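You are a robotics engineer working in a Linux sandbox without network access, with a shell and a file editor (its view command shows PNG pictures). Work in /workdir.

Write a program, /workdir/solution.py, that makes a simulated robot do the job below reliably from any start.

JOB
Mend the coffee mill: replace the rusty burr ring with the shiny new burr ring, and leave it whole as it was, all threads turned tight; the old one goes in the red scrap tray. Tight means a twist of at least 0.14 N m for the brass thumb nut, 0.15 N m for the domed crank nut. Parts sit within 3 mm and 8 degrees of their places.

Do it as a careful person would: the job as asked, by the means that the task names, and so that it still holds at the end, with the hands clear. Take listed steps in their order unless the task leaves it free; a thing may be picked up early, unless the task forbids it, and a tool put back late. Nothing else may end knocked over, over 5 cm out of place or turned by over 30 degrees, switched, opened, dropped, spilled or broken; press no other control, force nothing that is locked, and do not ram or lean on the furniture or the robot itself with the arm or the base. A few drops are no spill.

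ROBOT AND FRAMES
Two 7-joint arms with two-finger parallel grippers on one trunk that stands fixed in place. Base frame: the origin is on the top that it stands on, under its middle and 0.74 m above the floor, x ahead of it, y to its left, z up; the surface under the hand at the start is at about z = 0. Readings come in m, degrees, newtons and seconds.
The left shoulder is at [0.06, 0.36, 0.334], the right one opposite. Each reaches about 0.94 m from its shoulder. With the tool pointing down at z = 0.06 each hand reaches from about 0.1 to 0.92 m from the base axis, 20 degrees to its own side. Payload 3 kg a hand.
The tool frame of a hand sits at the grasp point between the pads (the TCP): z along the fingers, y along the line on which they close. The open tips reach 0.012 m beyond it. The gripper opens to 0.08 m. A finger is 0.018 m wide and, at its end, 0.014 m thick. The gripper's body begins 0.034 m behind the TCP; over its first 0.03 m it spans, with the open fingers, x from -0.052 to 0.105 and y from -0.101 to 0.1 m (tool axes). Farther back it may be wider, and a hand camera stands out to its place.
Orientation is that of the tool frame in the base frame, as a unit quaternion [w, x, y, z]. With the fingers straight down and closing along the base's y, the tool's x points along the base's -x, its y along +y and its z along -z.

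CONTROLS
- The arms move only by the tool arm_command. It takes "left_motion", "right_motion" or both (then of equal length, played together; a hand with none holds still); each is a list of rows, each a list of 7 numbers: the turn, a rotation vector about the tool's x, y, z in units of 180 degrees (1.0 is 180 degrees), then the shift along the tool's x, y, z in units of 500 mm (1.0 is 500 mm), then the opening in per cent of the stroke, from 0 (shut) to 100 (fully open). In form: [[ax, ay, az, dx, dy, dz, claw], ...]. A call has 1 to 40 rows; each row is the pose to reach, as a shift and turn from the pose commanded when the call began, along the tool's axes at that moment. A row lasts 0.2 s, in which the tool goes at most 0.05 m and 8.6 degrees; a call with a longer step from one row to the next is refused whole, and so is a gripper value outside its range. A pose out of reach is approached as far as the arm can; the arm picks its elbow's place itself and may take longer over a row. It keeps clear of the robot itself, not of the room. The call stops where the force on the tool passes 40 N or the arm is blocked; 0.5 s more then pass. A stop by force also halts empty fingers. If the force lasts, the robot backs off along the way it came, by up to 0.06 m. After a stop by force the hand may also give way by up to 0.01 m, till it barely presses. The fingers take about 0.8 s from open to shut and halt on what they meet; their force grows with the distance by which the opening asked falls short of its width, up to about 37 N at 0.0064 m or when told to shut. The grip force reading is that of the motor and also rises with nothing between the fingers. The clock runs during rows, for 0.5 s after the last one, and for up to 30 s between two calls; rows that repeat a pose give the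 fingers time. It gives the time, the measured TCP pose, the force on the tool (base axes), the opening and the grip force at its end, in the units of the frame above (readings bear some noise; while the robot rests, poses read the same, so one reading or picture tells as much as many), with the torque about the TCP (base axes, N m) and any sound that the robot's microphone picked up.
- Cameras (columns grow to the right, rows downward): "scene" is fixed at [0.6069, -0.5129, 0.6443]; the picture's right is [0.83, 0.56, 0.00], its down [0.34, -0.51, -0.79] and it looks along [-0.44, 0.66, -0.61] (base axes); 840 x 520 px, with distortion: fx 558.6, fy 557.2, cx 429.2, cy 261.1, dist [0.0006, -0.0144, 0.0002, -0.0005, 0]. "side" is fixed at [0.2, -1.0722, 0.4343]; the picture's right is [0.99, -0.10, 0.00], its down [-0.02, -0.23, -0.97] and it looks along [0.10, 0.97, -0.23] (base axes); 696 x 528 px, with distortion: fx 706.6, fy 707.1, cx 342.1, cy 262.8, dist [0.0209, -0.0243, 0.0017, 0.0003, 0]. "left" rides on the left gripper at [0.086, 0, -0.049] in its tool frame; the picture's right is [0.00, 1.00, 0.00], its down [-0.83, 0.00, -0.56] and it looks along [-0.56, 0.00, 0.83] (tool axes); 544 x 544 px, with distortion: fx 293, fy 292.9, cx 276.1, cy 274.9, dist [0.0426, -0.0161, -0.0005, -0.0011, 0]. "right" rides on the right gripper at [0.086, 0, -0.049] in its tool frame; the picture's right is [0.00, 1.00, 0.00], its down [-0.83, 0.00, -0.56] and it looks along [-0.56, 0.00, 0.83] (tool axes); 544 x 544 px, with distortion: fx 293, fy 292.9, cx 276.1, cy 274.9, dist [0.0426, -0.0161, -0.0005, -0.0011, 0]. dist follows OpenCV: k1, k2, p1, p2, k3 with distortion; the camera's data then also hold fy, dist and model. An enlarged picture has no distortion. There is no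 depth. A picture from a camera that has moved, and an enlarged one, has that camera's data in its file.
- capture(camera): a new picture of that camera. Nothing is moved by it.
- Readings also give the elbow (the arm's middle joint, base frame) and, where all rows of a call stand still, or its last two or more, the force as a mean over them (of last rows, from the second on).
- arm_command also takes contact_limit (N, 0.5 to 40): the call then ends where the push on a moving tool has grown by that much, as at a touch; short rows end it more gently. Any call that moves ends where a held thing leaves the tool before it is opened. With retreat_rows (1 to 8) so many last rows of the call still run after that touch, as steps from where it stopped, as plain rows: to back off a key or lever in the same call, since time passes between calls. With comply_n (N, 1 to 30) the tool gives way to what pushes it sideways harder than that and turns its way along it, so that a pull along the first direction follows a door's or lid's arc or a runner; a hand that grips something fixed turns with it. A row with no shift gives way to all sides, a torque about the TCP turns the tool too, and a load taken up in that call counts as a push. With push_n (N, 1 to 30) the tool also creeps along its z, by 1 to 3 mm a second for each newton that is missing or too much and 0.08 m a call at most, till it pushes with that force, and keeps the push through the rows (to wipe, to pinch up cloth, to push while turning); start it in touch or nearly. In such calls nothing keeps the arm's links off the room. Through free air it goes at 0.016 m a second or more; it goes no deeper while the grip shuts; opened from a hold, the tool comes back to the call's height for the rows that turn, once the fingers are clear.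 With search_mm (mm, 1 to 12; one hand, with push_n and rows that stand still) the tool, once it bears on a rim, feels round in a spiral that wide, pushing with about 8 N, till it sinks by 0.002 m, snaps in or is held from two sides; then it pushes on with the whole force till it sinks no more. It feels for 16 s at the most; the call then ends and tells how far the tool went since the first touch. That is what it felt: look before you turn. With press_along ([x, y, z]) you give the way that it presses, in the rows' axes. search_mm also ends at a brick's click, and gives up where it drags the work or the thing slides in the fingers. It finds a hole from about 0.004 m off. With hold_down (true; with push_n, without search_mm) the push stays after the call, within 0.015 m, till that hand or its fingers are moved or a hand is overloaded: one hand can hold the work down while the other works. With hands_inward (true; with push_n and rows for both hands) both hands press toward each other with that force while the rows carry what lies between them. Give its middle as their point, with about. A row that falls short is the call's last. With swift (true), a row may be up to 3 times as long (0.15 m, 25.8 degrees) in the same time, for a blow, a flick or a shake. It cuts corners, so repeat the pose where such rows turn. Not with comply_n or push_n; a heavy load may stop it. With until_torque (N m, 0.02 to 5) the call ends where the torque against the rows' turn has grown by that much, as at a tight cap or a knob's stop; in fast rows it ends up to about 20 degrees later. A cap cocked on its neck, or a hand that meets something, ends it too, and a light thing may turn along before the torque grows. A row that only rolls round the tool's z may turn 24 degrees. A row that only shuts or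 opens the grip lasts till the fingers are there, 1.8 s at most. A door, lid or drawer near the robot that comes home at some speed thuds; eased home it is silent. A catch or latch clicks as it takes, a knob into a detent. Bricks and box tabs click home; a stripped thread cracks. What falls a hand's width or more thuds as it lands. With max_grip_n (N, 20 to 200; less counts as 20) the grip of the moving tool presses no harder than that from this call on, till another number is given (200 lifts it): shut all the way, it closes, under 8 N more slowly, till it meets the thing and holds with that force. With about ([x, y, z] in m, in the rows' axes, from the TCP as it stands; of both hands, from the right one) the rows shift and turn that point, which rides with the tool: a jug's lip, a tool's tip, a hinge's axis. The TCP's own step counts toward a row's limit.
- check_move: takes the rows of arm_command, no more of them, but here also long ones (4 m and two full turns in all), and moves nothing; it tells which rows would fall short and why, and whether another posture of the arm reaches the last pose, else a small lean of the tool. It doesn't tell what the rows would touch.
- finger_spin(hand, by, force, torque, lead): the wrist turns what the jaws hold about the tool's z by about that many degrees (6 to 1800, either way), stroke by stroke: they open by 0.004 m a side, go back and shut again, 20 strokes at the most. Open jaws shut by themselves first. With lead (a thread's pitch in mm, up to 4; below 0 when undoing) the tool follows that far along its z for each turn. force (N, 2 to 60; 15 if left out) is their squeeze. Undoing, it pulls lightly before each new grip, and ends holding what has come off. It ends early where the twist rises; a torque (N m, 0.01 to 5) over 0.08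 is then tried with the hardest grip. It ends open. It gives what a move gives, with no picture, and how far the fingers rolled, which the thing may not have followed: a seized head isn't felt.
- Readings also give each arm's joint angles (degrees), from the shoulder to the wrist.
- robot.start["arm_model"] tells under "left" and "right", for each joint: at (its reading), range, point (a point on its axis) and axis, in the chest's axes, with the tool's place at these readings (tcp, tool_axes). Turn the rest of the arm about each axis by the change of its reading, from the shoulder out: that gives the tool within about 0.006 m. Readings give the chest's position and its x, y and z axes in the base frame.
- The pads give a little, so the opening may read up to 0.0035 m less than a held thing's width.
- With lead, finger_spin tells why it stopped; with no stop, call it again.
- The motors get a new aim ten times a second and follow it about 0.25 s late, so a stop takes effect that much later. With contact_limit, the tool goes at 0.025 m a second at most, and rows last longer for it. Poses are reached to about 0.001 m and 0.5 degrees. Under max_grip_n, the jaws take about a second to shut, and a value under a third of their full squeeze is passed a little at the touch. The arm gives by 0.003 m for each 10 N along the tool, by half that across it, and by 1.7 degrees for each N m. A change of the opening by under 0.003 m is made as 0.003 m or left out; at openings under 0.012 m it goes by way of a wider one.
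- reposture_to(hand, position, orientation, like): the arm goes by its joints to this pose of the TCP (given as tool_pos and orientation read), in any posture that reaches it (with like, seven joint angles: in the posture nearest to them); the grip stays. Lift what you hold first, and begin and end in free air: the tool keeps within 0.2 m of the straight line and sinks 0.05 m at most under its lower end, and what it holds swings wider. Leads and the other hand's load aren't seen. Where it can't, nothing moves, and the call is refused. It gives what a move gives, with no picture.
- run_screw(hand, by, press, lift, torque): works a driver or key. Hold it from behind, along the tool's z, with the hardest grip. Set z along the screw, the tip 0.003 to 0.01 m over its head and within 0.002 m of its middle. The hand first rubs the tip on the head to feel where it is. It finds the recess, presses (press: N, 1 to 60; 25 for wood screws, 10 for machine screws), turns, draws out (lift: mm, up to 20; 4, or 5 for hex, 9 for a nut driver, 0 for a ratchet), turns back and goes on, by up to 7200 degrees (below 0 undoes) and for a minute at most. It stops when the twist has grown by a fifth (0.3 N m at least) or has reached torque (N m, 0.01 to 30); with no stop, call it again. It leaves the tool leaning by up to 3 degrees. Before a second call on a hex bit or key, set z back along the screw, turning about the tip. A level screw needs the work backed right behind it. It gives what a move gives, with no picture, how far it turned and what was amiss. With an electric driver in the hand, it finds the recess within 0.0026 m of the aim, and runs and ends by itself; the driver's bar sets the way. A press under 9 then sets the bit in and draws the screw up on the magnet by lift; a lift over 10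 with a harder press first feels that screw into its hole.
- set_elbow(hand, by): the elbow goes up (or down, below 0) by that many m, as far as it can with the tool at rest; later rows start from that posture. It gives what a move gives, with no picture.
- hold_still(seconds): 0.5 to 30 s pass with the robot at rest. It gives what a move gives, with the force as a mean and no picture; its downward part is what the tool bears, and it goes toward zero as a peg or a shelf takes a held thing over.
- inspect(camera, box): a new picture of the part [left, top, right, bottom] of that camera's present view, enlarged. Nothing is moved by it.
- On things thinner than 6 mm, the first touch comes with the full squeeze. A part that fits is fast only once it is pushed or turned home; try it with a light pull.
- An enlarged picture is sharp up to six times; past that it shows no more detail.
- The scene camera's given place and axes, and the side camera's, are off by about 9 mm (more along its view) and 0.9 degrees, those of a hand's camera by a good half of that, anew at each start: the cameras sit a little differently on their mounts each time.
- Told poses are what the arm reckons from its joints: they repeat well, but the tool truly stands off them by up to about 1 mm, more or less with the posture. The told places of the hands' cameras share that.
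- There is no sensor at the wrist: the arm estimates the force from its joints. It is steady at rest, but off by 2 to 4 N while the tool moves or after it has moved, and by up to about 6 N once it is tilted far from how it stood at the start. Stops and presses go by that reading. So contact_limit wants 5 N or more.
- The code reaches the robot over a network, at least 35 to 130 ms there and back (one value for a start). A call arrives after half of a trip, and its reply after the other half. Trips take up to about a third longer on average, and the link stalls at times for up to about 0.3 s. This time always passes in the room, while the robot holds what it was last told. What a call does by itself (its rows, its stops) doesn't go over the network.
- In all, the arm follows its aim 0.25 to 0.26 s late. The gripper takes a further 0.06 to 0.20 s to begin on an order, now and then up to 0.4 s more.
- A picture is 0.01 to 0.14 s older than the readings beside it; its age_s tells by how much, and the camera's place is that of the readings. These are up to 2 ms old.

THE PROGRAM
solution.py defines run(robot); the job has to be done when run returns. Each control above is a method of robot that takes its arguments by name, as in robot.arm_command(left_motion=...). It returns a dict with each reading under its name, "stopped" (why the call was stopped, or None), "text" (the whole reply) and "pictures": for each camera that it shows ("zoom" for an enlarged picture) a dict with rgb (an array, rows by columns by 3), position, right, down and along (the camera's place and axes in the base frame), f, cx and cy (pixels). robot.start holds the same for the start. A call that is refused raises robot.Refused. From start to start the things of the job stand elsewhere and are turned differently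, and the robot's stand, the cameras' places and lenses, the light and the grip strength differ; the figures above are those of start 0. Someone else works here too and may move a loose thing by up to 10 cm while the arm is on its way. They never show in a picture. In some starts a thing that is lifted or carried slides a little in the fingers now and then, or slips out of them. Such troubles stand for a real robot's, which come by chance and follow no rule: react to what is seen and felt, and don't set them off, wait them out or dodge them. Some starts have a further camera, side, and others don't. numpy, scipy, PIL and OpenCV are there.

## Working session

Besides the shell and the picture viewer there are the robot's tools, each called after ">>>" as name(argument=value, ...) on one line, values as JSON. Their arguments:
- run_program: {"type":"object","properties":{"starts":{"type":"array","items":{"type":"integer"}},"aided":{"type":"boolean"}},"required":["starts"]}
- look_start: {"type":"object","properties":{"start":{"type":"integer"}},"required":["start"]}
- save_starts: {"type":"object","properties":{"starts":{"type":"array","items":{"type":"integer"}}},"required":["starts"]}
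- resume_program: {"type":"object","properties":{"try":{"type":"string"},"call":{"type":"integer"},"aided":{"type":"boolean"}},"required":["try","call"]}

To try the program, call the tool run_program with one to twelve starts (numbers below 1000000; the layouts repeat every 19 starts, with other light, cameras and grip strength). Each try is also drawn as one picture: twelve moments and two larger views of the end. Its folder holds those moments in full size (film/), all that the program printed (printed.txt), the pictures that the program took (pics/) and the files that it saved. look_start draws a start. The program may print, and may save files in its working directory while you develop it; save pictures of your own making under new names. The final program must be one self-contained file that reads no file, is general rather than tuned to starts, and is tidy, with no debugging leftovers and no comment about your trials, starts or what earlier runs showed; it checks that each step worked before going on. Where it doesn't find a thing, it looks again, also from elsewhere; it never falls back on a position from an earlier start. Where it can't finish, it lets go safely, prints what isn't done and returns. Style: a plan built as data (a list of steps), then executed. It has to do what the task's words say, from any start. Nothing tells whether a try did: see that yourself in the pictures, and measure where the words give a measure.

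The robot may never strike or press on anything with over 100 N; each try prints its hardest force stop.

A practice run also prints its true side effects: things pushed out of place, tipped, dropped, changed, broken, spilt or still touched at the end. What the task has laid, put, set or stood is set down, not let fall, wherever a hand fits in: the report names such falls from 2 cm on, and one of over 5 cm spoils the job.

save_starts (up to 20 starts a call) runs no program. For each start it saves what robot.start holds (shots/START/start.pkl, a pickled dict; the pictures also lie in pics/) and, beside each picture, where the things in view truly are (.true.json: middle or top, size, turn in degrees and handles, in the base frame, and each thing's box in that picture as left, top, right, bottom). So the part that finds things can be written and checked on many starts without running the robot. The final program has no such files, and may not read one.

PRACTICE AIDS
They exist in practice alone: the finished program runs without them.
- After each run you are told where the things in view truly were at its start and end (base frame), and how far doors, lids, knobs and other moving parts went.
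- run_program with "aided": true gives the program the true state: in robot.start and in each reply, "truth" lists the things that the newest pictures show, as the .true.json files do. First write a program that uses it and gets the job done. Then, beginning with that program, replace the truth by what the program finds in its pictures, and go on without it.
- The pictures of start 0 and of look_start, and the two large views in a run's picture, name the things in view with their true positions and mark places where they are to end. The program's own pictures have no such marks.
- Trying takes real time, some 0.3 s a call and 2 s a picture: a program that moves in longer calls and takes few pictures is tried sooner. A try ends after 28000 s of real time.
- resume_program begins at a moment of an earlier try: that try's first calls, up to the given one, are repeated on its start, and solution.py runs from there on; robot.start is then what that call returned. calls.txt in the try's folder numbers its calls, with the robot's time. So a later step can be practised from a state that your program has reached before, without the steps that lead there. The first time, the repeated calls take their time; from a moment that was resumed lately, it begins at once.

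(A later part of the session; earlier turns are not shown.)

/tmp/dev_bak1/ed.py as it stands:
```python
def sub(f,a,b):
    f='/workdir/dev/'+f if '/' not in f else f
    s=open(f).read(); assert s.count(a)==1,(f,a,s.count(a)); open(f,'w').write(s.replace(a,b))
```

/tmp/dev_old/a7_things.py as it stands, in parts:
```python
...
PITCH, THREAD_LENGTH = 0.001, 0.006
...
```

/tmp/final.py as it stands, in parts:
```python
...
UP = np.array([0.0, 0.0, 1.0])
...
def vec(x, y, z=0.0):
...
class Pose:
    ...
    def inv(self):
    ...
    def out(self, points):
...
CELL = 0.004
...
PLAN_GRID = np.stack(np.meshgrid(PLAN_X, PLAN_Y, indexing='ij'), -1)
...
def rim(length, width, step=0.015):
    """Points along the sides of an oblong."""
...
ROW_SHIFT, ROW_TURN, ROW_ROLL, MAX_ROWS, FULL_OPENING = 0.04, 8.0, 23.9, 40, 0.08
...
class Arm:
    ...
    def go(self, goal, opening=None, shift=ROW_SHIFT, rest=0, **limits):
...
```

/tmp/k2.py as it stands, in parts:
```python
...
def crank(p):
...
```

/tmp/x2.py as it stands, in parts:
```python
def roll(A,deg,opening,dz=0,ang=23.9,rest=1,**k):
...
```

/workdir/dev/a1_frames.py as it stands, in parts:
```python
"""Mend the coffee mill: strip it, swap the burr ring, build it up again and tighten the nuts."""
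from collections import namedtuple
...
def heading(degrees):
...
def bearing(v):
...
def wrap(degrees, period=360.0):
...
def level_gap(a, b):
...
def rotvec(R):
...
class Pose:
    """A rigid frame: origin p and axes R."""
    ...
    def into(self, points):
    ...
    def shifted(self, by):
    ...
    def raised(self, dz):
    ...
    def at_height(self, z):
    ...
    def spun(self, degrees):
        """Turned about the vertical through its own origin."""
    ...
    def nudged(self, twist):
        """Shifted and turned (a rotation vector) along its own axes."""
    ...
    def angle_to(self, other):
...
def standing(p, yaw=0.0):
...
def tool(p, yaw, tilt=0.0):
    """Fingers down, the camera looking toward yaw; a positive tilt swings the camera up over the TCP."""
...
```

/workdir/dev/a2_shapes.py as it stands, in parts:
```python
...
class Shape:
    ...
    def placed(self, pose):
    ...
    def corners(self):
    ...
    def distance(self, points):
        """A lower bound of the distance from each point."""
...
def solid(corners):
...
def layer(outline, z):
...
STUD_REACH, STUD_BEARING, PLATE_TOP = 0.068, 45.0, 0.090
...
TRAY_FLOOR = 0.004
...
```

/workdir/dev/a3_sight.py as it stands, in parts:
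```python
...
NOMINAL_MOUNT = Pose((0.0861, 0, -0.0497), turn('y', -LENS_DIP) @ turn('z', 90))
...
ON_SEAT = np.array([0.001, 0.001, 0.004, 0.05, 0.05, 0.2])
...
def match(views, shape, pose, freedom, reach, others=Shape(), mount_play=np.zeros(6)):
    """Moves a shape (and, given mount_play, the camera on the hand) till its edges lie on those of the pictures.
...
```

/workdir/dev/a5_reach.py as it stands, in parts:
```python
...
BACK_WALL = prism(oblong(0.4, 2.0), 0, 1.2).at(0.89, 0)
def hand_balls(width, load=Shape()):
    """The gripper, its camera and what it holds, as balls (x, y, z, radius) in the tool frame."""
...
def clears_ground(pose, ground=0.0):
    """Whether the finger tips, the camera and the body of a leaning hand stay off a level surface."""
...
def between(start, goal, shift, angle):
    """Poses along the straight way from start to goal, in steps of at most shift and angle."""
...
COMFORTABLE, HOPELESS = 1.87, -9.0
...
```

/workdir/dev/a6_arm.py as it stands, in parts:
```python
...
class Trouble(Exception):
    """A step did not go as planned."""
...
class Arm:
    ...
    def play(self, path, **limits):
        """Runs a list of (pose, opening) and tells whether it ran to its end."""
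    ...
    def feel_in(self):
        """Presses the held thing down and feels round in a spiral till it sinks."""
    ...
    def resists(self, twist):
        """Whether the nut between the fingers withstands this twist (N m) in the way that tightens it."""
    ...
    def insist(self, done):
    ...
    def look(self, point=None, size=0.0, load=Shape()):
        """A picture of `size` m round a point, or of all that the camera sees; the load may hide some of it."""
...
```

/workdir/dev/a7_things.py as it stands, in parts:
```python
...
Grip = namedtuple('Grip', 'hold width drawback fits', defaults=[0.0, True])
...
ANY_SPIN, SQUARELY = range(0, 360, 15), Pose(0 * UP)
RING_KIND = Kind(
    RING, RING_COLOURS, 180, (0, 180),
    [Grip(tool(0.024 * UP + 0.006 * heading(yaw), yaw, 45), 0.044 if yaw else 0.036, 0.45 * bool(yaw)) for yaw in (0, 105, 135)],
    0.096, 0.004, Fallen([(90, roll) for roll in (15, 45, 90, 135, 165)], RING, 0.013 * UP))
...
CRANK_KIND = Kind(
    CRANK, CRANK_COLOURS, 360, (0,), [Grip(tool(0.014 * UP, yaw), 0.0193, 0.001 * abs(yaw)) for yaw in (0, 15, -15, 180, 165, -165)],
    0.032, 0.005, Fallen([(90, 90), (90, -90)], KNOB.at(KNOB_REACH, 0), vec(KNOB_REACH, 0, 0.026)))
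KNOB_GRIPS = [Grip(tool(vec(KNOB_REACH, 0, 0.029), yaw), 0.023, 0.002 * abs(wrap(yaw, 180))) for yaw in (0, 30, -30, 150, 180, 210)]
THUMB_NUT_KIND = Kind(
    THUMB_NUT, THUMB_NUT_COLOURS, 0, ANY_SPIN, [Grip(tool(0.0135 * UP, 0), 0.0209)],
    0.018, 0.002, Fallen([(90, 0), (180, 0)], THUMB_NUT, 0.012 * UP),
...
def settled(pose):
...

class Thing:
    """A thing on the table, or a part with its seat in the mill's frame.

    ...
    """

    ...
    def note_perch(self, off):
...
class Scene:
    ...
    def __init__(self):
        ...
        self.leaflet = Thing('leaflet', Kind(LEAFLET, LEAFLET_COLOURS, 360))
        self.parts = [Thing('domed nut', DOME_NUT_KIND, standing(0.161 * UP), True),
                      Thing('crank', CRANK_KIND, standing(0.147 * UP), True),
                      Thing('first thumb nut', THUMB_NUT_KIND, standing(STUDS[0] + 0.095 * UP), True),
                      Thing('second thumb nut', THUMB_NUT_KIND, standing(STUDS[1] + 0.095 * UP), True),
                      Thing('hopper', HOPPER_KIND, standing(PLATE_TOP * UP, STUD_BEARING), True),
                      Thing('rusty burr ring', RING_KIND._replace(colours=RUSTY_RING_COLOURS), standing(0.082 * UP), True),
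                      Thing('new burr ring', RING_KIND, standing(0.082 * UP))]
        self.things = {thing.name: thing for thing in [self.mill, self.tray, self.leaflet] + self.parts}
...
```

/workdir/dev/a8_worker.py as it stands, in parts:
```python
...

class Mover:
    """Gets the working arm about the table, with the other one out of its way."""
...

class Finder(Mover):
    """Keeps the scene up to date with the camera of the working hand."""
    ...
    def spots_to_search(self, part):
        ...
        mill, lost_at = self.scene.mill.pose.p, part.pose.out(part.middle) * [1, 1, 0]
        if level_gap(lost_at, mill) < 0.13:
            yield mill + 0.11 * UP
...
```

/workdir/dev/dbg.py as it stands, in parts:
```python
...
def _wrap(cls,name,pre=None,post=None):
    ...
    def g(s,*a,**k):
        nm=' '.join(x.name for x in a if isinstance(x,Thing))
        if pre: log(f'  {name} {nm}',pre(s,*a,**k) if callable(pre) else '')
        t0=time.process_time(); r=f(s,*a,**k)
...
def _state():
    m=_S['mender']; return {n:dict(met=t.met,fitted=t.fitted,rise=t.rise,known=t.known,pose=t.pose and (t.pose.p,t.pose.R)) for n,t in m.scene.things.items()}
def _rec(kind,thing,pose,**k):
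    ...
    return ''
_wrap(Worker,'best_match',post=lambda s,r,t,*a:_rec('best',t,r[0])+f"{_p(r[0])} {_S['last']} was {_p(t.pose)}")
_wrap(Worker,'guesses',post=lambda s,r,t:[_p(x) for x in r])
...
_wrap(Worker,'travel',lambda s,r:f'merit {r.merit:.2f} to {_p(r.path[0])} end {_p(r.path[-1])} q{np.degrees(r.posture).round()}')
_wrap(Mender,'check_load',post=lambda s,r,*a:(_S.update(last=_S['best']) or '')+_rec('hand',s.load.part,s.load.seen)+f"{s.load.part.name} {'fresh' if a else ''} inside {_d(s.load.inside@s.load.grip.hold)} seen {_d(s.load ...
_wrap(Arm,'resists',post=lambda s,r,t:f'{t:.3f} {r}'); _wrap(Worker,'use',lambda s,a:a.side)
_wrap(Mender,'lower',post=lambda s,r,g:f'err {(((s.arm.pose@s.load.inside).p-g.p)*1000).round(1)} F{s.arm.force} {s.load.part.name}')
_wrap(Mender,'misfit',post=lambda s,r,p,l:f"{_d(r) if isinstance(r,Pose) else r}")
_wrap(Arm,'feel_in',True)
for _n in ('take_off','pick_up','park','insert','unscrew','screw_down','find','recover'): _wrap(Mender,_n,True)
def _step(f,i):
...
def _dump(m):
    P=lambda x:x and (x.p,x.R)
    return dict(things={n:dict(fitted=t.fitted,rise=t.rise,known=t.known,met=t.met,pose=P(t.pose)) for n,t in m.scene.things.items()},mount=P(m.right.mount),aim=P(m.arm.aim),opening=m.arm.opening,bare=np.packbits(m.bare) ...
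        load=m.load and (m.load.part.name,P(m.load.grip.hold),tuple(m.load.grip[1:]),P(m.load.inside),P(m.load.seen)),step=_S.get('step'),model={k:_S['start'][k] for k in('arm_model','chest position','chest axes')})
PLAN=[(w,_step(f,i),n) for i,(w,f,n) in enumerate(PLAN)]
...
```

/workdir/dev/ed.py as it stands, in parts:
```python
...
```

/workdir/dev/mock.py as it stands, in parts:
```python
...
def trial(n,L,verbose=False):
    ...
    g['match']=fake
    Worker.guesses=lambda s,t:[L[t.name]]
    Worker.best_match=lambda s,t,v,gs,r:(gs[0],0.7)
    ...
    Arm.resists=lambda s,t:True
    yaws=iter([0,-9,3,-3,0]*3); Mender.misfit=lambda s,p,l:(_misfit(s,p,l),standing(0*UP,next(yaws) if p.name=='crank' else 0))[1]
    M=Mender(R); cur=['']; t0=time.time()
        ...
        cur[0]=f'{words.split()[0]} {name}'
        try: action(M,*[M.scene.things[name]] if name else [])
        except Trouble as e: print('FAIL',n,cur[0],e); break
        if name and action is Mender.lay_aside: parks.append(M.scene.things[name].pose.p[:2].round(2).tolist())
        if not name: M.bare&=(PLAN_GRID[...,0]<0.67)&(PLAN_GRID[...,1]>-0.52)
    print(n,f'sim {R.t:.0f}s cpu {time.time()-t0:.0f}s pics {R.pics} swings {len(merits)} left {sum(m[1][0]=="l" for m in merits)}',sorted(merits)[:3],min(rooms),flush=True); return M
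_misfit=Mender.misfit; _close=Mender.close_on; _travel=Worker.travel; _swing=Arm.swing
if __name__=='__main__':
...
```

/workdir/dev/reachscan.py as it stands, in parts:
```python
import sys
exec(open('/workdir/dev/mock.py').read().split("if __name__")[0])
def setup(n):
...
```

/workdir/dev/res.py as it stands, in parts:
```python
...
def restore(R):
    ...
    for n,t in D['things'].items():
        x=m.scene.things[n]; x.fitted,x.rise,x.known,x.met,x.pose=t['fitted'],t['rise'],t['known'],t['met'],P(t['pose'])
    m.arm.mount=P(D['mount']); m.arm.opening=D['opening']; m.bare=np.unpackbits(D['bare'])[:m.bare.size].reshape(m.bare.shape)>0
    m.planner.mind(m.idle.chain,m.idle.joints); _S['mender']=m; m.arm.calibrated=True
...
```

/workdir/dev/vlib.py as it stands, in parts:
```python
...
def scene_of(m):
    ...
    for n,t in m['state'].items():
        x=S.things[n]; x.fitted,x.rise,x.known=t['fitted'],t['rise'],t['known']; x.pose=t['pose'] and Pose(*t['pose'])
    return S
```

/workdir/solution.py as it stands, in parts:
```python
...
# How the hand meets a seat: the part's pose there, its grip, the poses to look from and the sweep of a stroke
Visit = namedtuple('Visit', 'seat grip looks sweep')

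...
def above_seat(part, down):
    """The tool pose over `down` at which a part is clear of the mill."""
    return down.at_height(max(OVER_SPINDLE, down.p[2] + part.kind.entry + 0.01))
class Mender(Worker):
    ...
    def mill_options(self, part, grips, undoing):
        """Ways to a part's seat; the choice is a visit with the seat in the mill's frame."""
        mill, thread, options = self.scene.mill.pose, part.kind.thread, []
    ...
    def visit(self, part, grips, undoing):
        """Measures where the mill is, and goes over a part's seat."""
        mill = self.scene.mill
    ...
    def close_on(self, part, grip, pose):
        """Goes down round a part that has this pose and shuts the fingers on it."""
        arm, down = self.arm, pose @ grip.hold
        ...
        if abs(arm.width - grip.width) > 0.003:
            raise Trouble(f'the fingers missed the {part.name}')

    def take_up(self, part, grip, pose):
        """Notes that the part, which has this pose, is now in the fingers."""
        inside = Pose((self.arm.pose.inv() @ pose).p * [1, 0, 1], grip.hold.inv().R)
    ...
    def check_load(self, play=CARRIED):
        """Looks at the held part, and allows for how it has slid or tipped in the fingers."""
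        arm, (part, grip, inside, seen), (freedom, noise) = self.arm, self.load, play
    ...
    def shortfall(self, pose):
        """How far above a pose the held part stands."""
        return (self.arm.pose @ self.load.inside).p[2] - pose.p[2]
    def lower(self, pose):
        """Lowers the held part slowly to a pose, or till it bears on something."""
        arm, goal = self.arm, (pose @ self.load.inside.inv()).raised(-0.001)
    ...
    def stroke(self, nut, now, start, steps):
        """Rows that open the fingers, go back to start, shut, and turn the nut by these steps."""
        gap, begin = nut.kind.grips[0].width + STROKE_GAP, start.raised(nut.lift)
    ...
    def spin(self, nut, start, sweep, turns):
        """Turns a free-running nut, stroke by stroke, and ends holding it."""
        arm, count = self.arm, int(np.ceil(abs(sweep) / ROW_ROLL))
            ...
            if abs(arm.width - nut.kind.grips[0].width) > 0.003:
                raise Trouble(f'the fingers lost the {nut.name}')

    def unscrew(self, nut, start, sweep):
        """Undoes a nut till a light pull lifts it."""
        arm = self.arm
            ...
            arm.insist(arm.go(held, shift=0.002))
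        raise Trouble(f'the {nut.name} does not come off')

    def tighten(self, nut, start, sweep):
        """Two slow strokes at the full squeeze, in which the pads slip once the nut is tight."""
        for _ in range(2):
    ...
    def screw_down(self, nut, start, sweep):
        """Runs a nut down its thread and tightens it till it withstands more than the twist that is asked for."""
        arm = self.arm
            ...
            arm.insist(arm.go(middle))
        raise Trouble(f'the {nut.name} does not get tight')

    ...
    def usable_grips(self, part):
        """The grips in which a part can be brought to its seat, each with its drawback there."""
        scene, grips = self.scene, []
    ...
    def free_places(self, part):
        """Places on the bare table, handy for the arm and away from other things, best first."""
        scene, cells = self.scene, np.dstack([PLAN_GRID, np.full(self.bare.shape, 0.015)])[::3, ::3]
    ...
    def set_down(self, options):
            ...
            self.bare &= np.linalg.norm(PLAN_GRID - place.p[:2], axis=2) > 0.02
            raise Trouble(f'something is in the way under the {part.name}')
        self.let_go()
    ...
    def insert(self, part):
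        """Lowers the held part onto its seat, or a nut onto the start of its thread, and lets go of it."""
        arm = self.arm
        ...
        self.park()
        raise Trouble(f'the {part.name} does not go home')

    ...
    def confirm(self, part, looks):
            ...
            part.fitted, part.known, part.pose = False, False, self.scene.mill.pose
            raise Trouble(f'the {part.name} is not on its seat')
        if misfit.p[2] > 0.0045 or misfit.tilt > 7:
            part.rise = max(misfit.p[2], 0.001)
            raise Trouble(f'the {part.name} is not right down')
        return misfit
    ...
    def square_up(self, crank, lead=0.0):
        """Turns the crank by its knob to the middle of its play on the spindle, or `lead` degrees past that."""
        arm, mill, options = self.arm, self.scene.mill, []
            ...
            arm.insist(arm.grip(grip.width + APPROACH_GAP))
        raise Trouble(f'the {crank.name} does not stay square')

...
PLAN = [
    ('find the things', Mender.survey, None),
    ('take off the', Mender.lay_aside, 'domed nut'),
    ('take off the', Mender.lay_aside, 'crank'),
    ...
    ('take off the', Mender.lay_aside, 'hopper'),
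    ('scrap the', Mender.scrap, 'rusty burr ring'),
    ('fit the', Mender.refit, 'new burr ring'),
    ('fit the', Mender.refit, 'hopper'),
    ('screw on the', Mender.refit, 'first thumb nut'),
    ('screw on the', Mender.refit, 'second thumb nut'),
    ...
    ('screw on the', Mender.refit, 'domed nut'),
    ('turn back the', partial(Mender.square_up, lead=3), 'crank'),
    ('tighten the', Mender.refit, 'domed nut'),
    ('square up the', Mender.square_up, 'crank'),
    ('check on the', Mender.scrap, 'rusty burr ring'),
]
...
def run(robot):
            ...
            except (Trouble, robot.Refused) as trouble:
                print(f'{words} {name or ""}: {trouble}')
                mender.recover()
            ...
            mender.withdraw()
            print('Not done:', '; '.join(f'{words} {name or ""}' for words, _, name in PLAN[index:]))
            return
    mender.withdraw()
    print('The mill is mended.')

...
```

```bash
cd /workdir; sed -i 's/class Mover:/class Pilot:/; s/class Finder(Mover)/class Finder(Pilot)/' dev/a8_worker.py
python3 - <<'EOF'
exec(open('/workdir/dev/ed.py').read())
sub('a8_worker.py',"        if level_gap(lost_at, mill) < 0.13:","        if level_gap(lost_at, mill) < 0.13 and on_mill(part.pose.p):")
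EOF
cat > dev/a9_mender.py <<'EOF'


# ---------------------------------------------------------------- handling the parts

# (drawback, turn of the hand for a second look) and (drawback, sideways shift at the top of the way in)
SIDE_LOOKS = ((0, 60), (0.02, -60), (0.3, 0))
SLANTS = [(1 + reach, reach * heading(way)) for reach in (0.09, 0.18) for way in range(0, 360, 45)]
TILTS = (-24, -12, 0, 15, 30, 42)
OVER_SPINDLE = 0.2
STROKE_GAP, RELEASE_GAP, APPROACH_GAP = 0.009, 0.014, 0.018
TABLE_MIDDLE = vec(0.33, -0.02)
TWIST_MARGIN = 1.3
AWKWARD = 0.3
# For a part in the fingers: how far a picture may shift and tip it, and how much of that is taken for noise
JUST_GRIPPED = np.array([[0.002, 0.0005, 0.001, 0.01, 0.15, 0.03], [0.0015, 1, 0.002, 1, 0.025, 1]])
CARRIED = np.array([[0, 0.0005, 0.004, 0.01, 0.15, 0.03], [0, 1, 0, 1, 0.04, 1]])

# How the hand meets a seat: the part's pose there, its grip, the poses to look from and the sweep of a stroke
Visit = namedtuple('Visit', 'seat grip looks sweep')


def upright(pose):
    return pose.tilt > 170


def table_options(place, spins, grips):
    """Ways to a loose part at a place; the choice is (spin, grip, looks)."""
    options = []
    for grip in grips:
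        for spin in spins if grip.fits else (0,):
            down = place.spun(spin) @ grip.hold
            top, hover = down.at_height(TRAVEL_HEIGHT), down.raised(HOVER)
            for drawback, side in SIDE_LOOKS if upright(down) else [(0.1, 0)]:
                looks = [hover.spun(side)] * bool(side) + [hover]
                options.append((drawback + grip.drawback, [top.spun(side), *looks, down, top], (spin, grip, looks)))
            options += [(drawback + grip.drawback, [top.shifted(slant), hover, down], (spin, grip, [hover]))
                        for drawback, slant in SLANTS * (not on_mill(down.p))]
    return options


def above_seat(part, down):
    """The tool pose over `down` at which a part is clear of the mill."""
    return down.at_height(max(OVER_SPINDLE, down.p[2] + part.kind.entry + 0.01))


def attitude(part, inside):
    """The most upright pose in which a hand that holds a part like this can put it on the table."""
    poses = [part.laid(R) for R in [np.eye(3)] + [tool(0 * UP, 0, tilt).R @ inside.R for tilt in TILTS]]
    return min(poses, key=lambda pose: pose.tilt + 360 * (not clears_ground(pose @ inside.inv())))


def makeshift_grips(part):
    """Grips on a part as it lies, good for carrying it only; from the best of them it can be stood up."""
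    pose, (_, handle, point), grips = part.pose, part.kind.fallen, []
    shape, handle, point = part.kind.shape.placed(pose), pose.out(handle.corners), pose.out(point)
    ground = shape.corners[:, 2].min()
    point[2] = max(point[2] + 0.004, ground + 0.016, handle[:, 2].max() - 0.022)
    yaws = (bearing(pose.R[:, 2]) if 20 < pose.tilt < 160 else pose.yaw) + np.arange(0, 360, 15)
    across = np.array([(handle - point) @ heading(yaw + 90) for yaw in yaws])
    widths = np.ptp(across, axis=1)
    steady = (widths < np.minimum(np.roll(widths, 1), np.roll(widths, -1)) + 0.0005) & (widths < 0.068)
    for i, tilt in product(np.flatnonzero(steady), (0, 42) if settled(pose) else TILTS):
        down = tool(point + (across[i].min() + widths[i] / 2) * heading(yaws[i] + 90), yaws[i], tilt)
        balls = hand_balls(widths[i] + APPROACH_GAP)
        if clears_ground(down, ground) and (shape.distance(down.out(balls[:, :3])) > balls[:, 3]).all():
            left = attitude(part, down.inv() @ pose).tilt
            grips.append(Grip(pose.inv() @ down, widths[i], 0.1 + 0.4 * (left > 30) + left / 300, False))
    return grips


def widest_opening(grips):
    return min(max((grip.width for grip in grips), default=0) + APPROACH_GAP, FULL_OPENING)


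class Handler(Finder):
    """Takes parts up, turns nuts and puts parts down."""

    def mill_options(self, part, grips, undoing, sweep=0):
        """Ways to a part's seat; the choice is a visit with the seat in the mill's frame."""
        mill, thread, options = self.scene.mill.pose, part.kind.thread, []
        turns = [(spin, sweep) for spin in part.kind.spins]
        if thread:
            turns = [(low, high - low) if undoing else (high, low - high) for low, high in thread.sectors]
        widest = max(abs(sweep) for _, sweep in turns) or 1
        for (spin, sweep), grip in product(turns, grips):
            seat = (part.seat @ part.askew).spun(spin)
            down = mill @ seat.raised(thread.floor if thread else 0) @ grip.hold
            top, over = above_seat(part, down), Pose(mill.p + TRAVEL_HEIGHT * UP, down.R)
            way_out = [pose.spun(sweep) for pose in [down] + [top, over] * undoing]
            for drawback, side in SIDE_LOOKS if upright(down) else [(0, 0)]:
                looks = [over.spun(side)] * bool(side) + [over]
                options.append((drawback + grip.drawback + 0.9 * bool(sweep) * (1 - abs(sweep) / widest),
                                [*looks, top, down, *way_out], Visit(seat, grip, looks, sweep)))
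        return options

    def visit(self, part, grips, undoing, sweep=0):
        """Measures where the mill is, and goes over a part's seat."""
        mill = self.scene.mill
        if not mill.known:
            self.find(mill)
        visit = self.begin(self.mill_options(part, grips, undoing, sweep), grips[0].width, [mill]).choice
        self.measure(mill, visit.looks)
        visit = visit._replace(seat=mill.pose @ visit.seat)
        if self.load:
            self.check_load()
        hold = self.load.inside.inv() if self.load else visit.grip.hold
        self.arm.insist(self.arm.go(above_seat(part, visit.seat @ hold)))
        return visit

    # ---- the fingers

    def holds(self, grip):
        width = self.arm.width
        return abs(width - grip.width) < 0.003 if grip.fits else 0.6 * grip.width < width < grip.width + 0.008

    def insist_on_load(self):
        if not self.holds(self.load.grip):
            raise Trouble(f'the {self.load.part.name} is not held as it was')

    def close_on(self, part, grip, pose):
        """Goes down round a part that has this pose and shuts the fingers on it."""
        arm, down = self.arm, pose @ grip.hold
        opening = grip.width + (STROKE_GAP if part.fitted and part.kind.thread else APPROACH_GAP)
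        arm.insist(arm.go(down.at_height(max(arm.aim.p[2], down.p[2])), opening))
        arm.insist(arm.go(down.raised(min(HOVER, arm.aim.p[2] - down.p[2]))))
        arm.insist(arm.go(down, shift=0.005, rest=1, contact_limit=12))
        arm.insist(arm.grip(0))
        if not self.holds(grip):
            part.known = False
            raise Trouble(f'the fingers missed the {part.name}')

    def take_up(self, part, grip, pose):
        """Notes that the part, which has this pose, is now in the fingers."""
        inside = Pose((self.arm.pose.inv() @ pose).p, grip.hold.inv().R)
        inside.p[1] = grip.hold.inv().p[1]
        part.pose, part.fitted, part.rise, part.askew, part.met = None, False, 0.0, SQUARELY, True
        self.load = Load(part, grip, inside, inside)
        self.check_load(JUST_GRIPPED)

    def check_load(self, play=CARRIED):
        """Looks at the held part, and allows for how it has slid or tipped in the fingers."""
        arm, (part, grip, inside, seen), (freedom, noise) = self.arm, self.load, play
        self.insist_on_load()
        view = arm.look((arm.pose @ inside).out(part.middle), 1.7 * part.radius + 0.03)
        pivot = standing(view.tool.p, bearing(view.tool.R[:, 1]) - 90)
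        level = pivot.inv() @ view.tool
        shape, things = part.kind.shape.placed(level @ seen), self.scene.bulk()
        starts = [pivot.nudged([0, 0, -sunk, 0, tip, 0])
                  for sunk in np.arange(-0.001, 0.016, 0.002) for tip in ((-0.09, 0, 0.09) if part.radius > 0.04 else (0,))]
        found, support = max((match([view], shape, start, freedom, 0.003, things) for start in starts),
                             key=lambda fit: fit[1] - 8 * abs(fit[0].p[2] - pivot.p[2]))
        change = pivot.inv() @ found
        if support > GOOD_MATCH:
            twist = np.r_[change.p, rotvec(change.R)]
            sure = SQUARELY.nudged(twist - np.clip(twist, -noise, noise))
            self.load = Load(part, grip, level.inv() @ sure @ level @ inside, level.inv() @ change @ level @ seen)

    def distrust_grip(self):
        """Marks the present grip as good for carrying only."""
        self.load = self.load._replace(grip=self.load.grip._replace(width=self.arm.width, fits=False))

    def shortfall(self, pose):
        """How far above a pose the held part stands."""
        return (self.arm.pose @ self.load.inside).p[2] - pose.p[2]

    def lower(self, pose):
        """Lowers the held part slowly to a pose, or till it bears on something."""
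        arm, goal = self.arm, (pose @ self.load.inside.inv()).raised(-0.001)
        for limit in (9, 12):
            arm.go(goal, shift=0.0018, rest=1, contact_limit=limit)
            self.insist_on_load()
            if not arm.stopped or self.shortfall(pose) < 0.0015 or arm.force[2] > 7:
                break

    def let_go(self, gap):
        (part, grip, inside, _), self.load = self.load, None
        part.pose, part.known, part.astray = self.arm.pose @ inside, grip.fits, not grip.fits
        self.arm.grip(max(grip.width, self.arm.width) + gap)

    # ---- threads

    def stroke(self, nut, now, start, steps):
        """Rows that open the fingers, go back to start, shut, and turn the nut by these steps."""
        gap, begin = nut.kind.grips[0].width + STROKE_GAP, start.raised(nut.lift)
        nut.rise = float(np.clip(nut.rise + PITCH * sum(steps) / 360, 0, THREAD_LENGTH))
        return ([(pose, gap) for pose in [now] + between(now, begin, ROW_SHIFT, ROW_ROLL)] +
                [(begin.spun(angle), 0) for angle in np.cumsum([0] + steps)])

    def spin(self, nut, start, sweep, turns):
        """Turns a free-running nut, stroke by stroke, and ends holding it."""
        arm, count = self.arm, int(np.ceil(abs(sweep) / ROW_ROLL))
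        strokes, per_call = int(np.ceil(360 * turns / abs(sweep))), MAX_ROWS // (2 * count + 3)
        for first in range(0, strokes, per_call):
            rows = []
            for _ in range(min(per_call, strokes - first)):
                rows += self.stroke(nut, rows[-1][0] if rows else arm.aim, start, [sweep / count] * count + [0])
            arm.insist(arm.play(rows))
            if not self.holds(nut.kind.grips[0]):
                raise Trouble(f'the fingers lost the {nut.name}')

    def unscrew(self, nut, start, sweep):
        """Undoes a nut till a light pull lifts it."""
        arm = self.arm
        for turns in [(THREAD_LENGTH - nut.rise) / PITCH + 0.6] + [0.7] * 4:
            self.spin(nut, start, sweep, turns)
            held = arm.aim
            arm.insist(arm.go(held.raised(0.004), shift=0.001, rest=2))
            if arm.sag > -0.002 and arm.force[2] > -7:
                return arm.insist(arm.go(held, rest=1))
            arm.insist(arm.go(held, shift=0.002))
        raise Trouble(f'the {nut.name} does not come off')

    def tighten(self, nut, start, sweep):
        """Two slow strokes at the full squeeze, in which the pads slip once the nut is tight."""
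        for _ in range(2):
            self.arm.insist(self.arm.play(self.stroke(nut, self.arm.aim, start, [-4.0] * int(min(abs(sweep), 44) / 4))))

    def screw_down(self, nut, start, sweep):
        """Runs a nut down its thread and tightens it till it withstands more than the twist that is asked for."""
        arm, gap = self.arm, nut.kind.grips[0].width + STROKE_GAP
        arm.insist(arm.go(start.raised(nut.lift)))
        self.spin(nut, start, sweep, max(nut.rise / PITCH - 0.1, 0))
        for _ in range(12):
            self.tighten(nut, start, sweep)
            middle = start.raised(nut.lift).spun(np.clip(sweep / 2, -22, 0))
            arm.insist(arm.grip(gap) and arm.go(middle))
            tight = arm.resists(TWIST_MARGIN * nut.kind.thread.twist)
            arm.insist(arm.grip(gap) and arm.go(middle))
            if tight:
                self.tighten(nut, start, sweep)
                return arm.insist(arm.grip(gap) and arm.go(start.raised(nut.lift)))
        raise Trouble(f'the {nut.name} does not get tight')

    # ---- off the mill and onto it

    def take_off(self, part):
        arm = self.arm
        seat, grip, _, sweep = self.visit(part, part.kind.grips, True)
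        self.close_on(part, grip, seat.raised(part.lift))
        if part.kind.thread:
            self.unscrew(part, seat @ grip.hold, sweep)
        self.take_up(part, grip, seat.spun(sweep).raised(part.rise))
        arm.insist(arm.go(arm.aim.raised(0.016), shift=0.002, contact_limit=14))
        arm.insist(arm.go(arm.aim.at_height(above_seat(part, seat @ grip.hold).p[2]), shift=0.008))

    def usable_grips(self, part):
        """The grips in which a part can be brought to its seat, each with its drawback there."""
        scene, grips = self.scene, []
        for grip in [grip for grip in part.kind.grips if grip.hold not in part.spurned] or part.kind.grips:
            routes = self.planner.routes(self.mill_options(part, [grip], False), hand_balls(grip.width),
                                         scene.bulk(part), scene.bulk(part, scene.mill))
            grips += [grip._replace(drawback=min(2 - route.merit, 0.7)) for route in routes[:1]]
        return grips or part.kind.grips

    def insert(self, part):
        """Lowers the held part onto its seat, or a nut onto the start of its thread, and lets go of it."""
        arm = self.arm
        try:
            visit = self.visit(part, [self.load.grip], False)
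        except NoWay:
            part.spurned.append(self.load.grip.hold)
            self.distrust_grip()
            raise
        rise = THREAD_LENGTH if part.kind.thread else 0
        rest = visit.seat.raised(rise)
        goal = rest @ self.load.inside.inv()
        arm.insist(arm.go(goal.raised(part.kind.entry - rise), shift=0.02))
        self.lower(rest)
        for attempt in range(4):
            if self.shortfall(rest) > 0.0015:
                arm.go(arm.aim, rest=4)
                self.check_load()
            if self.shortfall(rest) < part.kind.play:
                self.let_go(STROKE_GAP if part.kind.thread else 0.016)
                part.fitted, part.rise = True, rise
                return visit._replace(seat=visit.seat.shifted((part.pose.p - rest.p) * [1, 1, 0] * bool(attempt)))
            if attempt < 3:
                arm.feel_in()
        arm.insist(arm.go(arm.aim.at_height(goal.p[2] + part.kind.entry + 0.01), shift=0.003, contact_limit=14))
        self.distrust_grip()
        raise Trouble(f'the {part.name} does not go home')

    def confirm(self, part, looks):
        """Makes sure by pictures that a part sits in its place on the mill, and gives its pose against its seat."""
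        scene, mill = self.scene, self.scene.mill
        self.rise()
        views = self.views_from(looks, partial(self.look_at, mill)) + [self.look_at(part)]
        mill.pose, _ = self.best_match(mill, views[:-1], [mill.pose], 0.006)
        seat, others = mill.pose @ part.seat, scene.shape(mill, [part]).placed(mill.pose)
        freedom = ON_SEAT * [1, 1, 1, 1, 1, bool(part.kind.period)]
        starts = [seat.raised(rise).spun(spin) for rise in (0, 0.004, 0.008, 0.014)
                  for spin in ((-10, -5, 0, 5, 10) if part.kind is CRANK_KIND else (0,))]
        pose, support = max((match(views, part.kind.shape, start, freedom, 0.003, others) for start in starts), key=lambda fit: fit[1])
        if support < GOOD_MATCH:
            part.pose, part.fitted, part.known, part.astray = seat, False, False, True
            raise Trouble(f'the {part.name} is not on its seat')
        part.note_perch(seat.inv() @ pose)
        if part.rise:
            raise Trouble(f'the {part.name} is not right down')
        return seat.inv() @ pose

    # ---- off the table and onto it

    def ease_of_taking(self, part, grips):
        return self.ease(table_options(part.pose, part.kind.spins, grips), widest_opening(grips), [part])

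    def pick_up(self, part, grips):
        arm = self.arm
        spin, grip, looks = self.begin(table_options(part.pose, part.kind.spins, grips), widest_opening(grips), [part]).choice
        arm.insist(arm.grip(grip.width + APPROACH_GAP))
        self.measure(part, looks)
        if not grip.fits:
            grip = min(makeshift_grips(part), key=lambda other: (part.pose @ other.hold).angle_to(arm.aim), default=None)
            if not grip or (part.pose @ grip.hold).angle_to(arm.aim) > 18:
                raise Trouble(f'the {part.name} does not lie as it seemed to')
        self.close_on(part, grip, part.pose.spun(spin))
        self.take_up(part, grip, part.pose.spun(spin))
        arm.insist(arm.go(arm.aim.raised(0.03), shift=0.01))

    def free_places(self, part):
        """Places on the bare table, handy for the arm and away from other things, best first."""
        scene, cells = self.scene, np.dstack([PLAN_GRID, np.full(self.bare.shape, 0.015)])[::3, ::3]
        room = cv2.distanceTransform(self.bare.astype(np.uint8), cv2.DIST_L2, 5)[::3, ::3] * CELL
        room = np.minimum(room, (self.planner.body + self.planner.own_pedestal + BACK_WALL).distance(cells) - 0.08)
        for thing in scene.loose:
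            margin = 0.05 if thing in (scene.mill, scene.leaflet) or thing.kind is RING_KIND else 0.01
            room = np.minimum(room, solid(thing.pose.out(thing.kind.shape.corners)).distance(cells) - margin)
        hopper = scene.things['hopper']
        for kept in self.free_places(hopper)[:1] if hopper.fitted and part is not hopper else []:
            room = np.minimum(room, np.linalg.norm(cells - kept, axis=2) - hopper.radius - 0.01)
        reach = np.linalg.norm((cells - self.right.chain.shoulder)[..., :2], axis=2)
        merit = (np.minimum(room - part.radius, 0.035) - 0.25 * np.maximum(np.abs(reach - 0.53) - 0.11, 0) -
                 0.06 * np.linalg.norm(cells - TABLE_MIDDLE, axis=2) - (room < part.radius - 0.02))
        places = []
        while len(places) < 8 and merit.max() > -0.5:
            places.append(cells[np.unravel_index(merit.argmax(), merit.shape)] * [1, 1, 0])
            merit[np.linalg.norm(cells - places[-1], axis=2) < 0.05] = -1
        return places

    def placings(self, places, step=0.05):
        """Options for putting the held part down with its middle at one of these points, each a step worse than the last."""
        part, grip, inside, _ = self.load
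        laid, options = part.laid(np.eye(3)) if grip.fits else attitude(part, inside), []
        for (rank, point), yaw in product(enumerate(places), range(0, 360, 30)):
            place = standing(point, yaw) @ laid
            down = place @ inside.inv()
            handy = abs(wrap(down.yaw + 180 - bearing(point - self.arm.chain.shoulder) - 30))
            options += [(drawback + step * rank + 0.001 * handy,
                         [down.at_height(TRAVEL_HEIGHT).shifted(slant), down.raised(HOVER), down.raised(0.003)], place)
                        for drawback, slant in [(0, 0 * UP)] + SLANTS * (rank == 0)]
        return options

    def set_down(self, options):
        """Puts the held part down at the best of some (drawback, path, place) options, and sees how it stands."""
        arm, (part, grip, _, _) = self.arm, self.load
        place = self.begin(options, grip.width + RELEASE_GAP).choice
        self.check_load()
        goal = place @ self.load.inside.inv()
        arm.insist(arm.go(goal.raised(HOVER)))
        if arm.go(goal.raised(0.018), shift=0.005, contact_limit=10):
            self.lower(place.raised(0.001))
        if self.shortfall(place) > 0.003:
            self.check_load()
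            self.lower(place.raised(0.001))
        if self.shortfall(place) > (0.006 if grip.fits else 0.025):
            self.bare &= np.linalg.norm(PLAN_GRID - place.p[:2], axis=2) > 0.02
            self.distrust_grip()
            raise Trouble(f'something is in the way under the {part.name}')
        self.let_go(RELEASE_GAP)
        if grip.fits:
            part.pose = standing(part.pose.p, part.pose.yaw).at_height(place.p[2])
            self.measure(part, [arm.aim.raised(HOVER)])
        else:
            self.find(part)

    def park(self):
        """Puts the held part on the table; a ring is turned so that it can be taken again in a grip that fits the mill."""
        part, grip = self.load.part, self.load.grip
        options = self.placings(self.free_places(part))
        if part.kind is RING_KIND and not grip.fits and self.arm is self.right:
            things, grips = self.scene.bulk(), self.usable_grips(part)
            balls, ranked = hand_balls(widest_opening(grips)), []
            for drawback, path, place in [option for option in options if option[0] < 0.3]:
                ways = [way for way in table_options(righted(place), part.kind.spins, grips) if way[0] < 1]
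                ranked += [(drawback - route.merit, path, place) for route in self.planner.routes(ways, balls, things, things)[:1]]
            options += ranked
        self.set_down(options)

    def hand_over(self):
        """Puts down what is held in a makeshift way or by the left hand, and makes the right arm the working one."""
        if self.load and (self.arm is self.left or not self.load.grip.fits):
            self.park()
        if self.arm is self.left:
            self.change_arms()

    def shift(self, part):
        """Moves a part to a handy place and stands it more upright, with the left hand if the right can hardly get at it."""
        grips = makeshift_grips(part) + [grip._replace(drawback=0) for grip in part.kind.grips if settled(part.pose)]
        part.shifts += 1
        if self.ease_of_taking(part, grips) <= (AWKWARD if part.shifts % 2 and part.pose.p[1] > -0.1 else HOPELESS):
            self.change_arms()
            if self.arm.mount is NOMINAL_MOUNT:
                self.calibrate()
        self.pick_up(part, grips)
        self.park()
        self.hand_over()

    def fetch(self, part, grips):
        """Takes a part in one of these grips from wherever and however it lies, unless it turns out to be on the mill."""
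        for _ in range(5):
            if not part.known:
                self.find(part)
            if part.fitted:
                return
            if settled(part.pose) and self.ease_of_taking(part, grips) > (AWKWARD if part.shifts < 3 else HOPELESS):
                return self.pick_up(part, grips)
            self.shift(part)
        raise Trouble(f'the {part.name} can not be taken')


# ---------------------------------------------------------------- the steps of the job

SQUARE, TURNED = 2.5, 12
HANDY_MILL, COST_OF_TURNING = 1.0, 0.4


class Mender(Handler):
    """Each step goes on from whatever state its part is in, so that it can be tried again."""

    def get_ready(self):
        """Sees to it that the right arm is at work, and that no fallen part lies on the mill where the hand can get at it."""
        self.hand_over()
        for part in self.scene.parts:
            fallen = part.known and not part.fitted and not self.load and on_mill(part.pose.p)
            if fallen and part.shifts < 4 and self.ease_of_taking(part, makeshift_grips(part)) > AWKWARD:
                self.shift(part)

    def lay_aside(self, part):
        if not (part.fitted or part.known or self.load):
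            self.find(part)
        if part.fitted:
            self.take_off(part)
        if self.load:
            self.park()

    def scrap(self, part):
        scene = self.scene
        if not (part.fitted or self.load):
            self.find(scene.tray)
            self.find(part)
            if scene.in_tray(part.pose.out(part.middle)):
                return
            self.fetch(part, part.kind.grips)
        if part.fitted:
            self.take_off(part)
        self.find(scene.tray)
        self.set_down(self.placings([scene.tray.pose.out(vec(x, 0, TRAY_FLOOR)) for x in (0, 0.02, -0.02)], 0.6))

    def refit(self, part):
        thread = part.kind.thread
        if not (part.fitted or self.load):
            self.fetch(part, self.usable_grips(part))
        if part.fitted and part.rise and not thread:
            self.take_off(part)
        if self.load:
            visit = self.insert(part)
        else:
            visit = self.visit(part, part.kind.grips, False)
            if thread:
                self.close_on(part, visit.grip, visit.seat.raised(part.lift))
        if thread:
            self.screw_down(part, visit.seat @ visit.grip.hold, visit.sweep)
        self.confirm(part, visit.looks[::-1])

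    def square_up(self, crank, lead=0.0):
        """Turns the crank by its knob to the middle of its play on the spindle, or `lead` degrees past that."""
        arm, mill, options = self.arm, self.scene.mill, []
        for grip, (drawback, side) in product(KNOB_GRIPS, SIDE_LOOKS):
            down = mill.pose @ crank.seat @ grip.hold
            looks = [Pose(mill.pose.p + TRAVEL_HEIGHT * UP, down.R).spun(spin) for spin in (side, 0)]
            options.append((drawback + grip.drawback, [*looks, down.at_height(TRAVEL_HEIGHT), down], (grip, looks)))
        grip, looks = self.begin(options, widest_opening(KNOB_GRIPS), [mill]).choice
        for _ in range(3):
            yaw = self.confirm(crank, looks).yaw
            if abs(yaw - lead) < SQUARE:
                return
            self.close_on(crank, grip, mill.pose @ crank.seat.spun(yaw))
            arm.insist(arm.go(mill.pose @ crank.seat.spun(lead) @ grip.hold, shift=0.001, rest=2))
            arm.insist(arm.grip(grip.width + APPROACH_GAP))
        raise Trouble(f'the {crank.name} does not stay square')

    def turn_mill(self, yaw):
        """Turns the whole mill on the table by its hopper."""
        arm, mill, hopper = self.arm, self.scene.mill, self.scene.things['hopper']
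        for _ in range(3):
            if not mill.known:
                self.find(mill)
            sweep = wrap(yaw - mill.pose.yaw)
            if abs(sweep) < TURNED:
                return
            seat, grip, _, _ = self.visit(hopper, hopper.kind.grips, True, sweep)
            self.close_on(hopper, grip, seat)
            start = arm.aim
            done = arm.play([(pose, 0) for pose in between(start, start.spun(sweep), ROW_SHIFT, 4)])
            mill.pose, mill.known = mill.pose.spun(arm.pose.yaw - start.yaw), False
            arm.insist(done and arm.grip(FULL_OPENING))
        raise Trouble('the mill does not turn')

    def ease_if_turned(self, sweep):
        """The merit of the worst way to the thumb nuts and the ring, were the mill turned by so much."""
        scene, mill = self.scene, self.scene.mill
        now, sides = mill.pose, np.concatenate([layer(rim(0.136, 0.136), z) for z in (0.005, 0.045, PLATE_TOP)])
        swept = np.array([now.spun(angle).out(sides) for angle in np.linspace(0, sweep, 10)])
        if sweep and self.in_the_way(mill).distance(swept).min() < 0.008:
            return HOPELESS
        mill.pose = now.spun(sweep)
        merits = [self.ease(self.mill_options(part, part.kind.grips, True), part.kind.grips[0].width, [mill])
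                  for part in scene.parts if part.kind is THUMB_NUT_KIND or part.kind is RING_KIND]
        mill.pose = now
        return min(merits)

    def make_handy(self):
        """Turns the mill if the hand has too little room at a thumb nut as it stands."""
        merits = {0: self.ease_if_turned(0)}
        if merits[0] < HANDY_MILL:
            merits.update({sweep: self.ease_if_turned(sweep) - COST_OF_TURNING - 0.001 * abs(sweep) for sweep in (-90, -60, -30, 30, 60, 90)})
            self.turn_mill(self.scene.mill.pose.yaw + max(merits, key=merits.get))

    def turn_back(self):
        self.turn_mill(self.scene.first_yaw)

    # ---- when a step has gone wrong

    def recover(self):
        """Finds out whether the fingers still hold their load, gets the hand up and looks at what stood near it."""
        arm, low = self.arm, self.arm.pose.p[2] < 0.13
        if self.load:
            arm.grip(0)
            part, grip, inside, _ = self.load
            if arm.width < 0.6 * grip.width:
                part.pose, part.known, part.astray, self.load = arm.pose @ inside, False, True, None
            elif not self.holds(grip):
                self.distrust_grip()
        if not self.load and arm.width > 0.002:
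            arm.grip(arm.width + STROKE_GAP)
        near = [thing for thing in self.scene.loose if low and thing.met and level_gap(thing.pose.p, arm.pose.p) < 0.15]
        arm.go(arm.aim.raised(0.02), shift=0.004)
        with suppress(Trouble):
            self.rise()
        for thing in near:
            with suppress(Trouble):
                self.find(thing)

    def withdraw(self):
        """Puts down what the fingers hold and lifts the hand clear."""
        for _ in range(4):
            try:
                if self.load:
                    self.park()
                return self.rise(0.36)
            except (Trouble, self.arm.robot.Refused):
                self.recover()


# ---------------------------------------------------------------- the plan

PLAN = [
    ('find the things', Mender.survey, None),
    ('take off the', Mender.lay_aside, 'domed nut'),
    ('take off the', Mender.lay_aside, 'crank'),
    ('make room at the thumb nuts', Mender.make_handy, None),
    ('take off the', Mender.lay_aside, 'first thumb nut'),
    ('take off the', Mender.lay_aside, 'second thumb nut'),
    ('take off the', Mender.lay_aside, 'hopper'),
    ('scrap the', Mender.scrap, 'rusty burr ring'),
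    ('fit the', Mender.refit, 'new burr ring'),
    ('fit the', Mender.refit, 'hopper'),
    ('screw on the', Mender.refit, 'first thumb nut'),
    ('screw on the', Mender.refit, 'second thumb nut'),
    ('stand the mill as it stood', Mender.turn_back, None),
    ('fit the', Mender.refit, 'crank'),
    ('screw on the', Mender.refit, 'domed nut'),
    ('turn back the', partial(Mender.square_up, lead=3), 'crank'),
    ('tighten the', Mender.refit, 'domed nut'),
    ('square up the', Mender.square_up, 'crank'),
    ('check on the', Mender.scrap, 'rusty burr ring'),
]
ATTEMPTS = 8


def run(robot):
    mender = Mender(robot)
    for index, (words, action, name) in enumerate(PLAN):
        for _ in range(ATTEMPTS):
            try:
                mender.get_ready()
                action(mender, *[mender.scene.things[name]] if name else [])
                break
            except (Trouble, robot.Refused) as trouble:
                print(f'{words} {name or ""}: {trouble}')
                mender.recover()
        else:
            mender.withdraw()
            print('Not done:', '; '.join(f'{words} {name or ""}' for words, _, name in PLAN[index:]))
            return
    mender.withdraw()
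    print('The mill is mended.')
EOF
python3 - <<'EOF'
exec(open('/workdir/dev/ed.py').read())
sub('a7_things.py','''class Thing:''','''def righted(pose):
    """The pose that a leaning thing drops back into."""
    return standing(pose.p * [1, 1, 0], bearing(Rotation.align_vectors([UP], [pose.R[:, 2]])[0].apply(pose.R[:, 0])))


class Thing:''')
EOF
python3 -m pyflakes <(cat dev/a[0-9]*_*.py) 2>&1 | head
```

```text
python3.13: No module named pyflakes
```

```bash
cd /workdir; python3 - <<'EOF'
exec(open('/workdir/dev/ed.py').read())
sub('a9_mender.py',"""        for _ in range(12):
            self.tighten(nut, start, sweep)""","""        for rounds_left in range(12, 0, -1):
            self.tighten(nut, start, sweep)""")
sub('a9_mender.py',"""            tight = arm.resists(TWIST_MARGIN * nut.kind.thread.twist)
""","""            tight = arm.resists(TWIST_MARGIN * nut.kind.thread.twist) or rounds_left < 5 and 'no room' in (arm.stopped or '')
""")
s=open('/workdir/dev/dbg.py').read()
s=s.replace("_wrap(Worker,","_wrap(Mender,")
s=s.replace("_wrap(Mender,'guesses',post=lambda s,r,t:","_wrap(Mender,'guesses',post=lambda s,r,t,*a:")
s=s.replace("_wrap(Mender,'use',lambda s,a:a.side)","_wrap(Mender,'change_arms',True)")
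s=s.replace("""_wrap(Mender,'misfit',post=lambda s,r,p,l:f"{_d(r) if isinstance(r,Pose) else r}")""","""_wrap(Mender,'confirm',post=lambda s,r,p,l:f"{_d(r)} {_S['best']}")
_wrap(Mender,'ease_if_turned',post=lambda s,r,w:f'{w} {r:.2f}'); _wrap(Mender,'ease_of_taking',post=lambda s,r,p,g:f'{len(g)} grips {r:.2f}')
_locate=Finder.locate
def locate(s,part,views,spot,reach):
    _S['quiet']=True; t0=time.process_time()
    try: r=_locate(s,part,views,spot,reach)
    finally: _S['quiet']=False
    _S['last']=([v.no for v in views],round(r[1],2))
    if r[0]: _rec('locate',part,r[0],spot=spot,reach=reach)
    log(f"  =locate {part.name} at {spot.round(3)} {_p(r[0])} mid {r[0] and r[0].out(part.middle).round(4)} {_S['last']} {time.process_time()-t0:.0f}s"); return r
Finder.locate=locate""")
s=s.replace("        nm=' '.join(x.name for x in a if isinstance(x,Thing))\n","        if _S.get('quiet'): return f(s,*a,**k)\n        nm=' '.join(x.name for x in a if isinstance(x,Thing))\n")
s=s.replace("'find','recover'):","'find','recover','hunt','shift','turn_mill'):")
s=s.replace("dict(met=t.met,fitted=t.fitted,rise=t.rise,known=t.known,pose=t.pose and (t.pose.p,t.pose.R))","dict(met=t.met,fitted=t.fitted,rise=t.rise,known=t.known,astray=t.astray,pose=t.pose and (t.pose.p,t.pose.R))")
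s=s.replace("dict(fitted=t.fitted,rise=t.rise,known=t.known,met=t.met,pose=P(t.pose))","dict(fitted=t.fitted,rise=t.rise,known=t.known,met=t.met,astray=t.astray,pose=P(t.pose))")
s=s.replace("step=_S.get('step'),","step=_S.get('step'),first_yaw=m.scene.first_yaw,")
open('/workdir/dev/dbg.py','w').write(s)
sub('res.py',"P(t['pose'])\n","P(t['pose']); x.astray=t.get('astray',False)\n    m.scene.first_yaw=D.get('first_yaw',m.scene.mill.pose.yaw)\n")
sub('vlib.py',"x.pose=t['pose'] and Pose(*t['pose'])","x.pose=t['pose'] and Pose(*t['pose']); x.astray=t.get('astray',False); x.met=t['met']")
s=open('/workdir/dev/mock.py').read()
s=s.replace("Worker.guesses=lambda s,t:","Mender.guesses=lambda s,t,*a:").replace("Worker.","Mender.")
s=s.replace("""Mender.misfit=lambda s,p,l:(_misfit(s,p,l),standing(0*UP,next(yaws) if p.name=='crank' else 0))[1]""","""Mender.confirm=lambda s,p,l:(_confirm(s,p,l),standing(0*UP,next(yaws) if p.name=='crank' else 0))[1]
    Mender.locate=lambda s,p,v,spot,r:(righted(p.pose),0.7)
    def turned(s,w):
        r=_turned(s,w); turns.append((w,round(float(r),2))); return r
    turns=[]; Mender.ease_if_turned=turned""")
s=s.replace("_misfit=Mender.misfit;","_confirm=Mender.confirm; _turned=Mender.ease_if_turned;")
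s=s.replace("try: action(M,","try: M.get_ready(); action(M,")
s=s.replace("if not name: M.bare","if action is Mender.survey: M.bare")
s=s.replace("min(rooms),flush","min(rooms),turns,flush")
open('/workdir/dev/mock.py','w').write(s)
EOF
time python3 dev/mock.py 0,12 2>&1 | tail -20
```

```text
0 sim 1003s cpu 24s pics 114 swings 39 left 0 [(1.11, 'r fit new burr ring'), (1.13, 'r scrap rusty burr ring'), (1.72, 'r fit new burr ring')] (0.031, 0.062, 'fit hopper') [(0, 1.96)]
12 sim 1050s cpu 23s pics 108 swings 36 left 0 [(0.55, 'r screw second thumb nut'), (0.74, 'r scrap rusty burr ring'), (1.1, 'r fit new burr ring')] (0.032, 0.054, 'take hopper') [(0, 1.15)]
real	0m47.930s
user	0m45.861s
sys	0m0.825s
```

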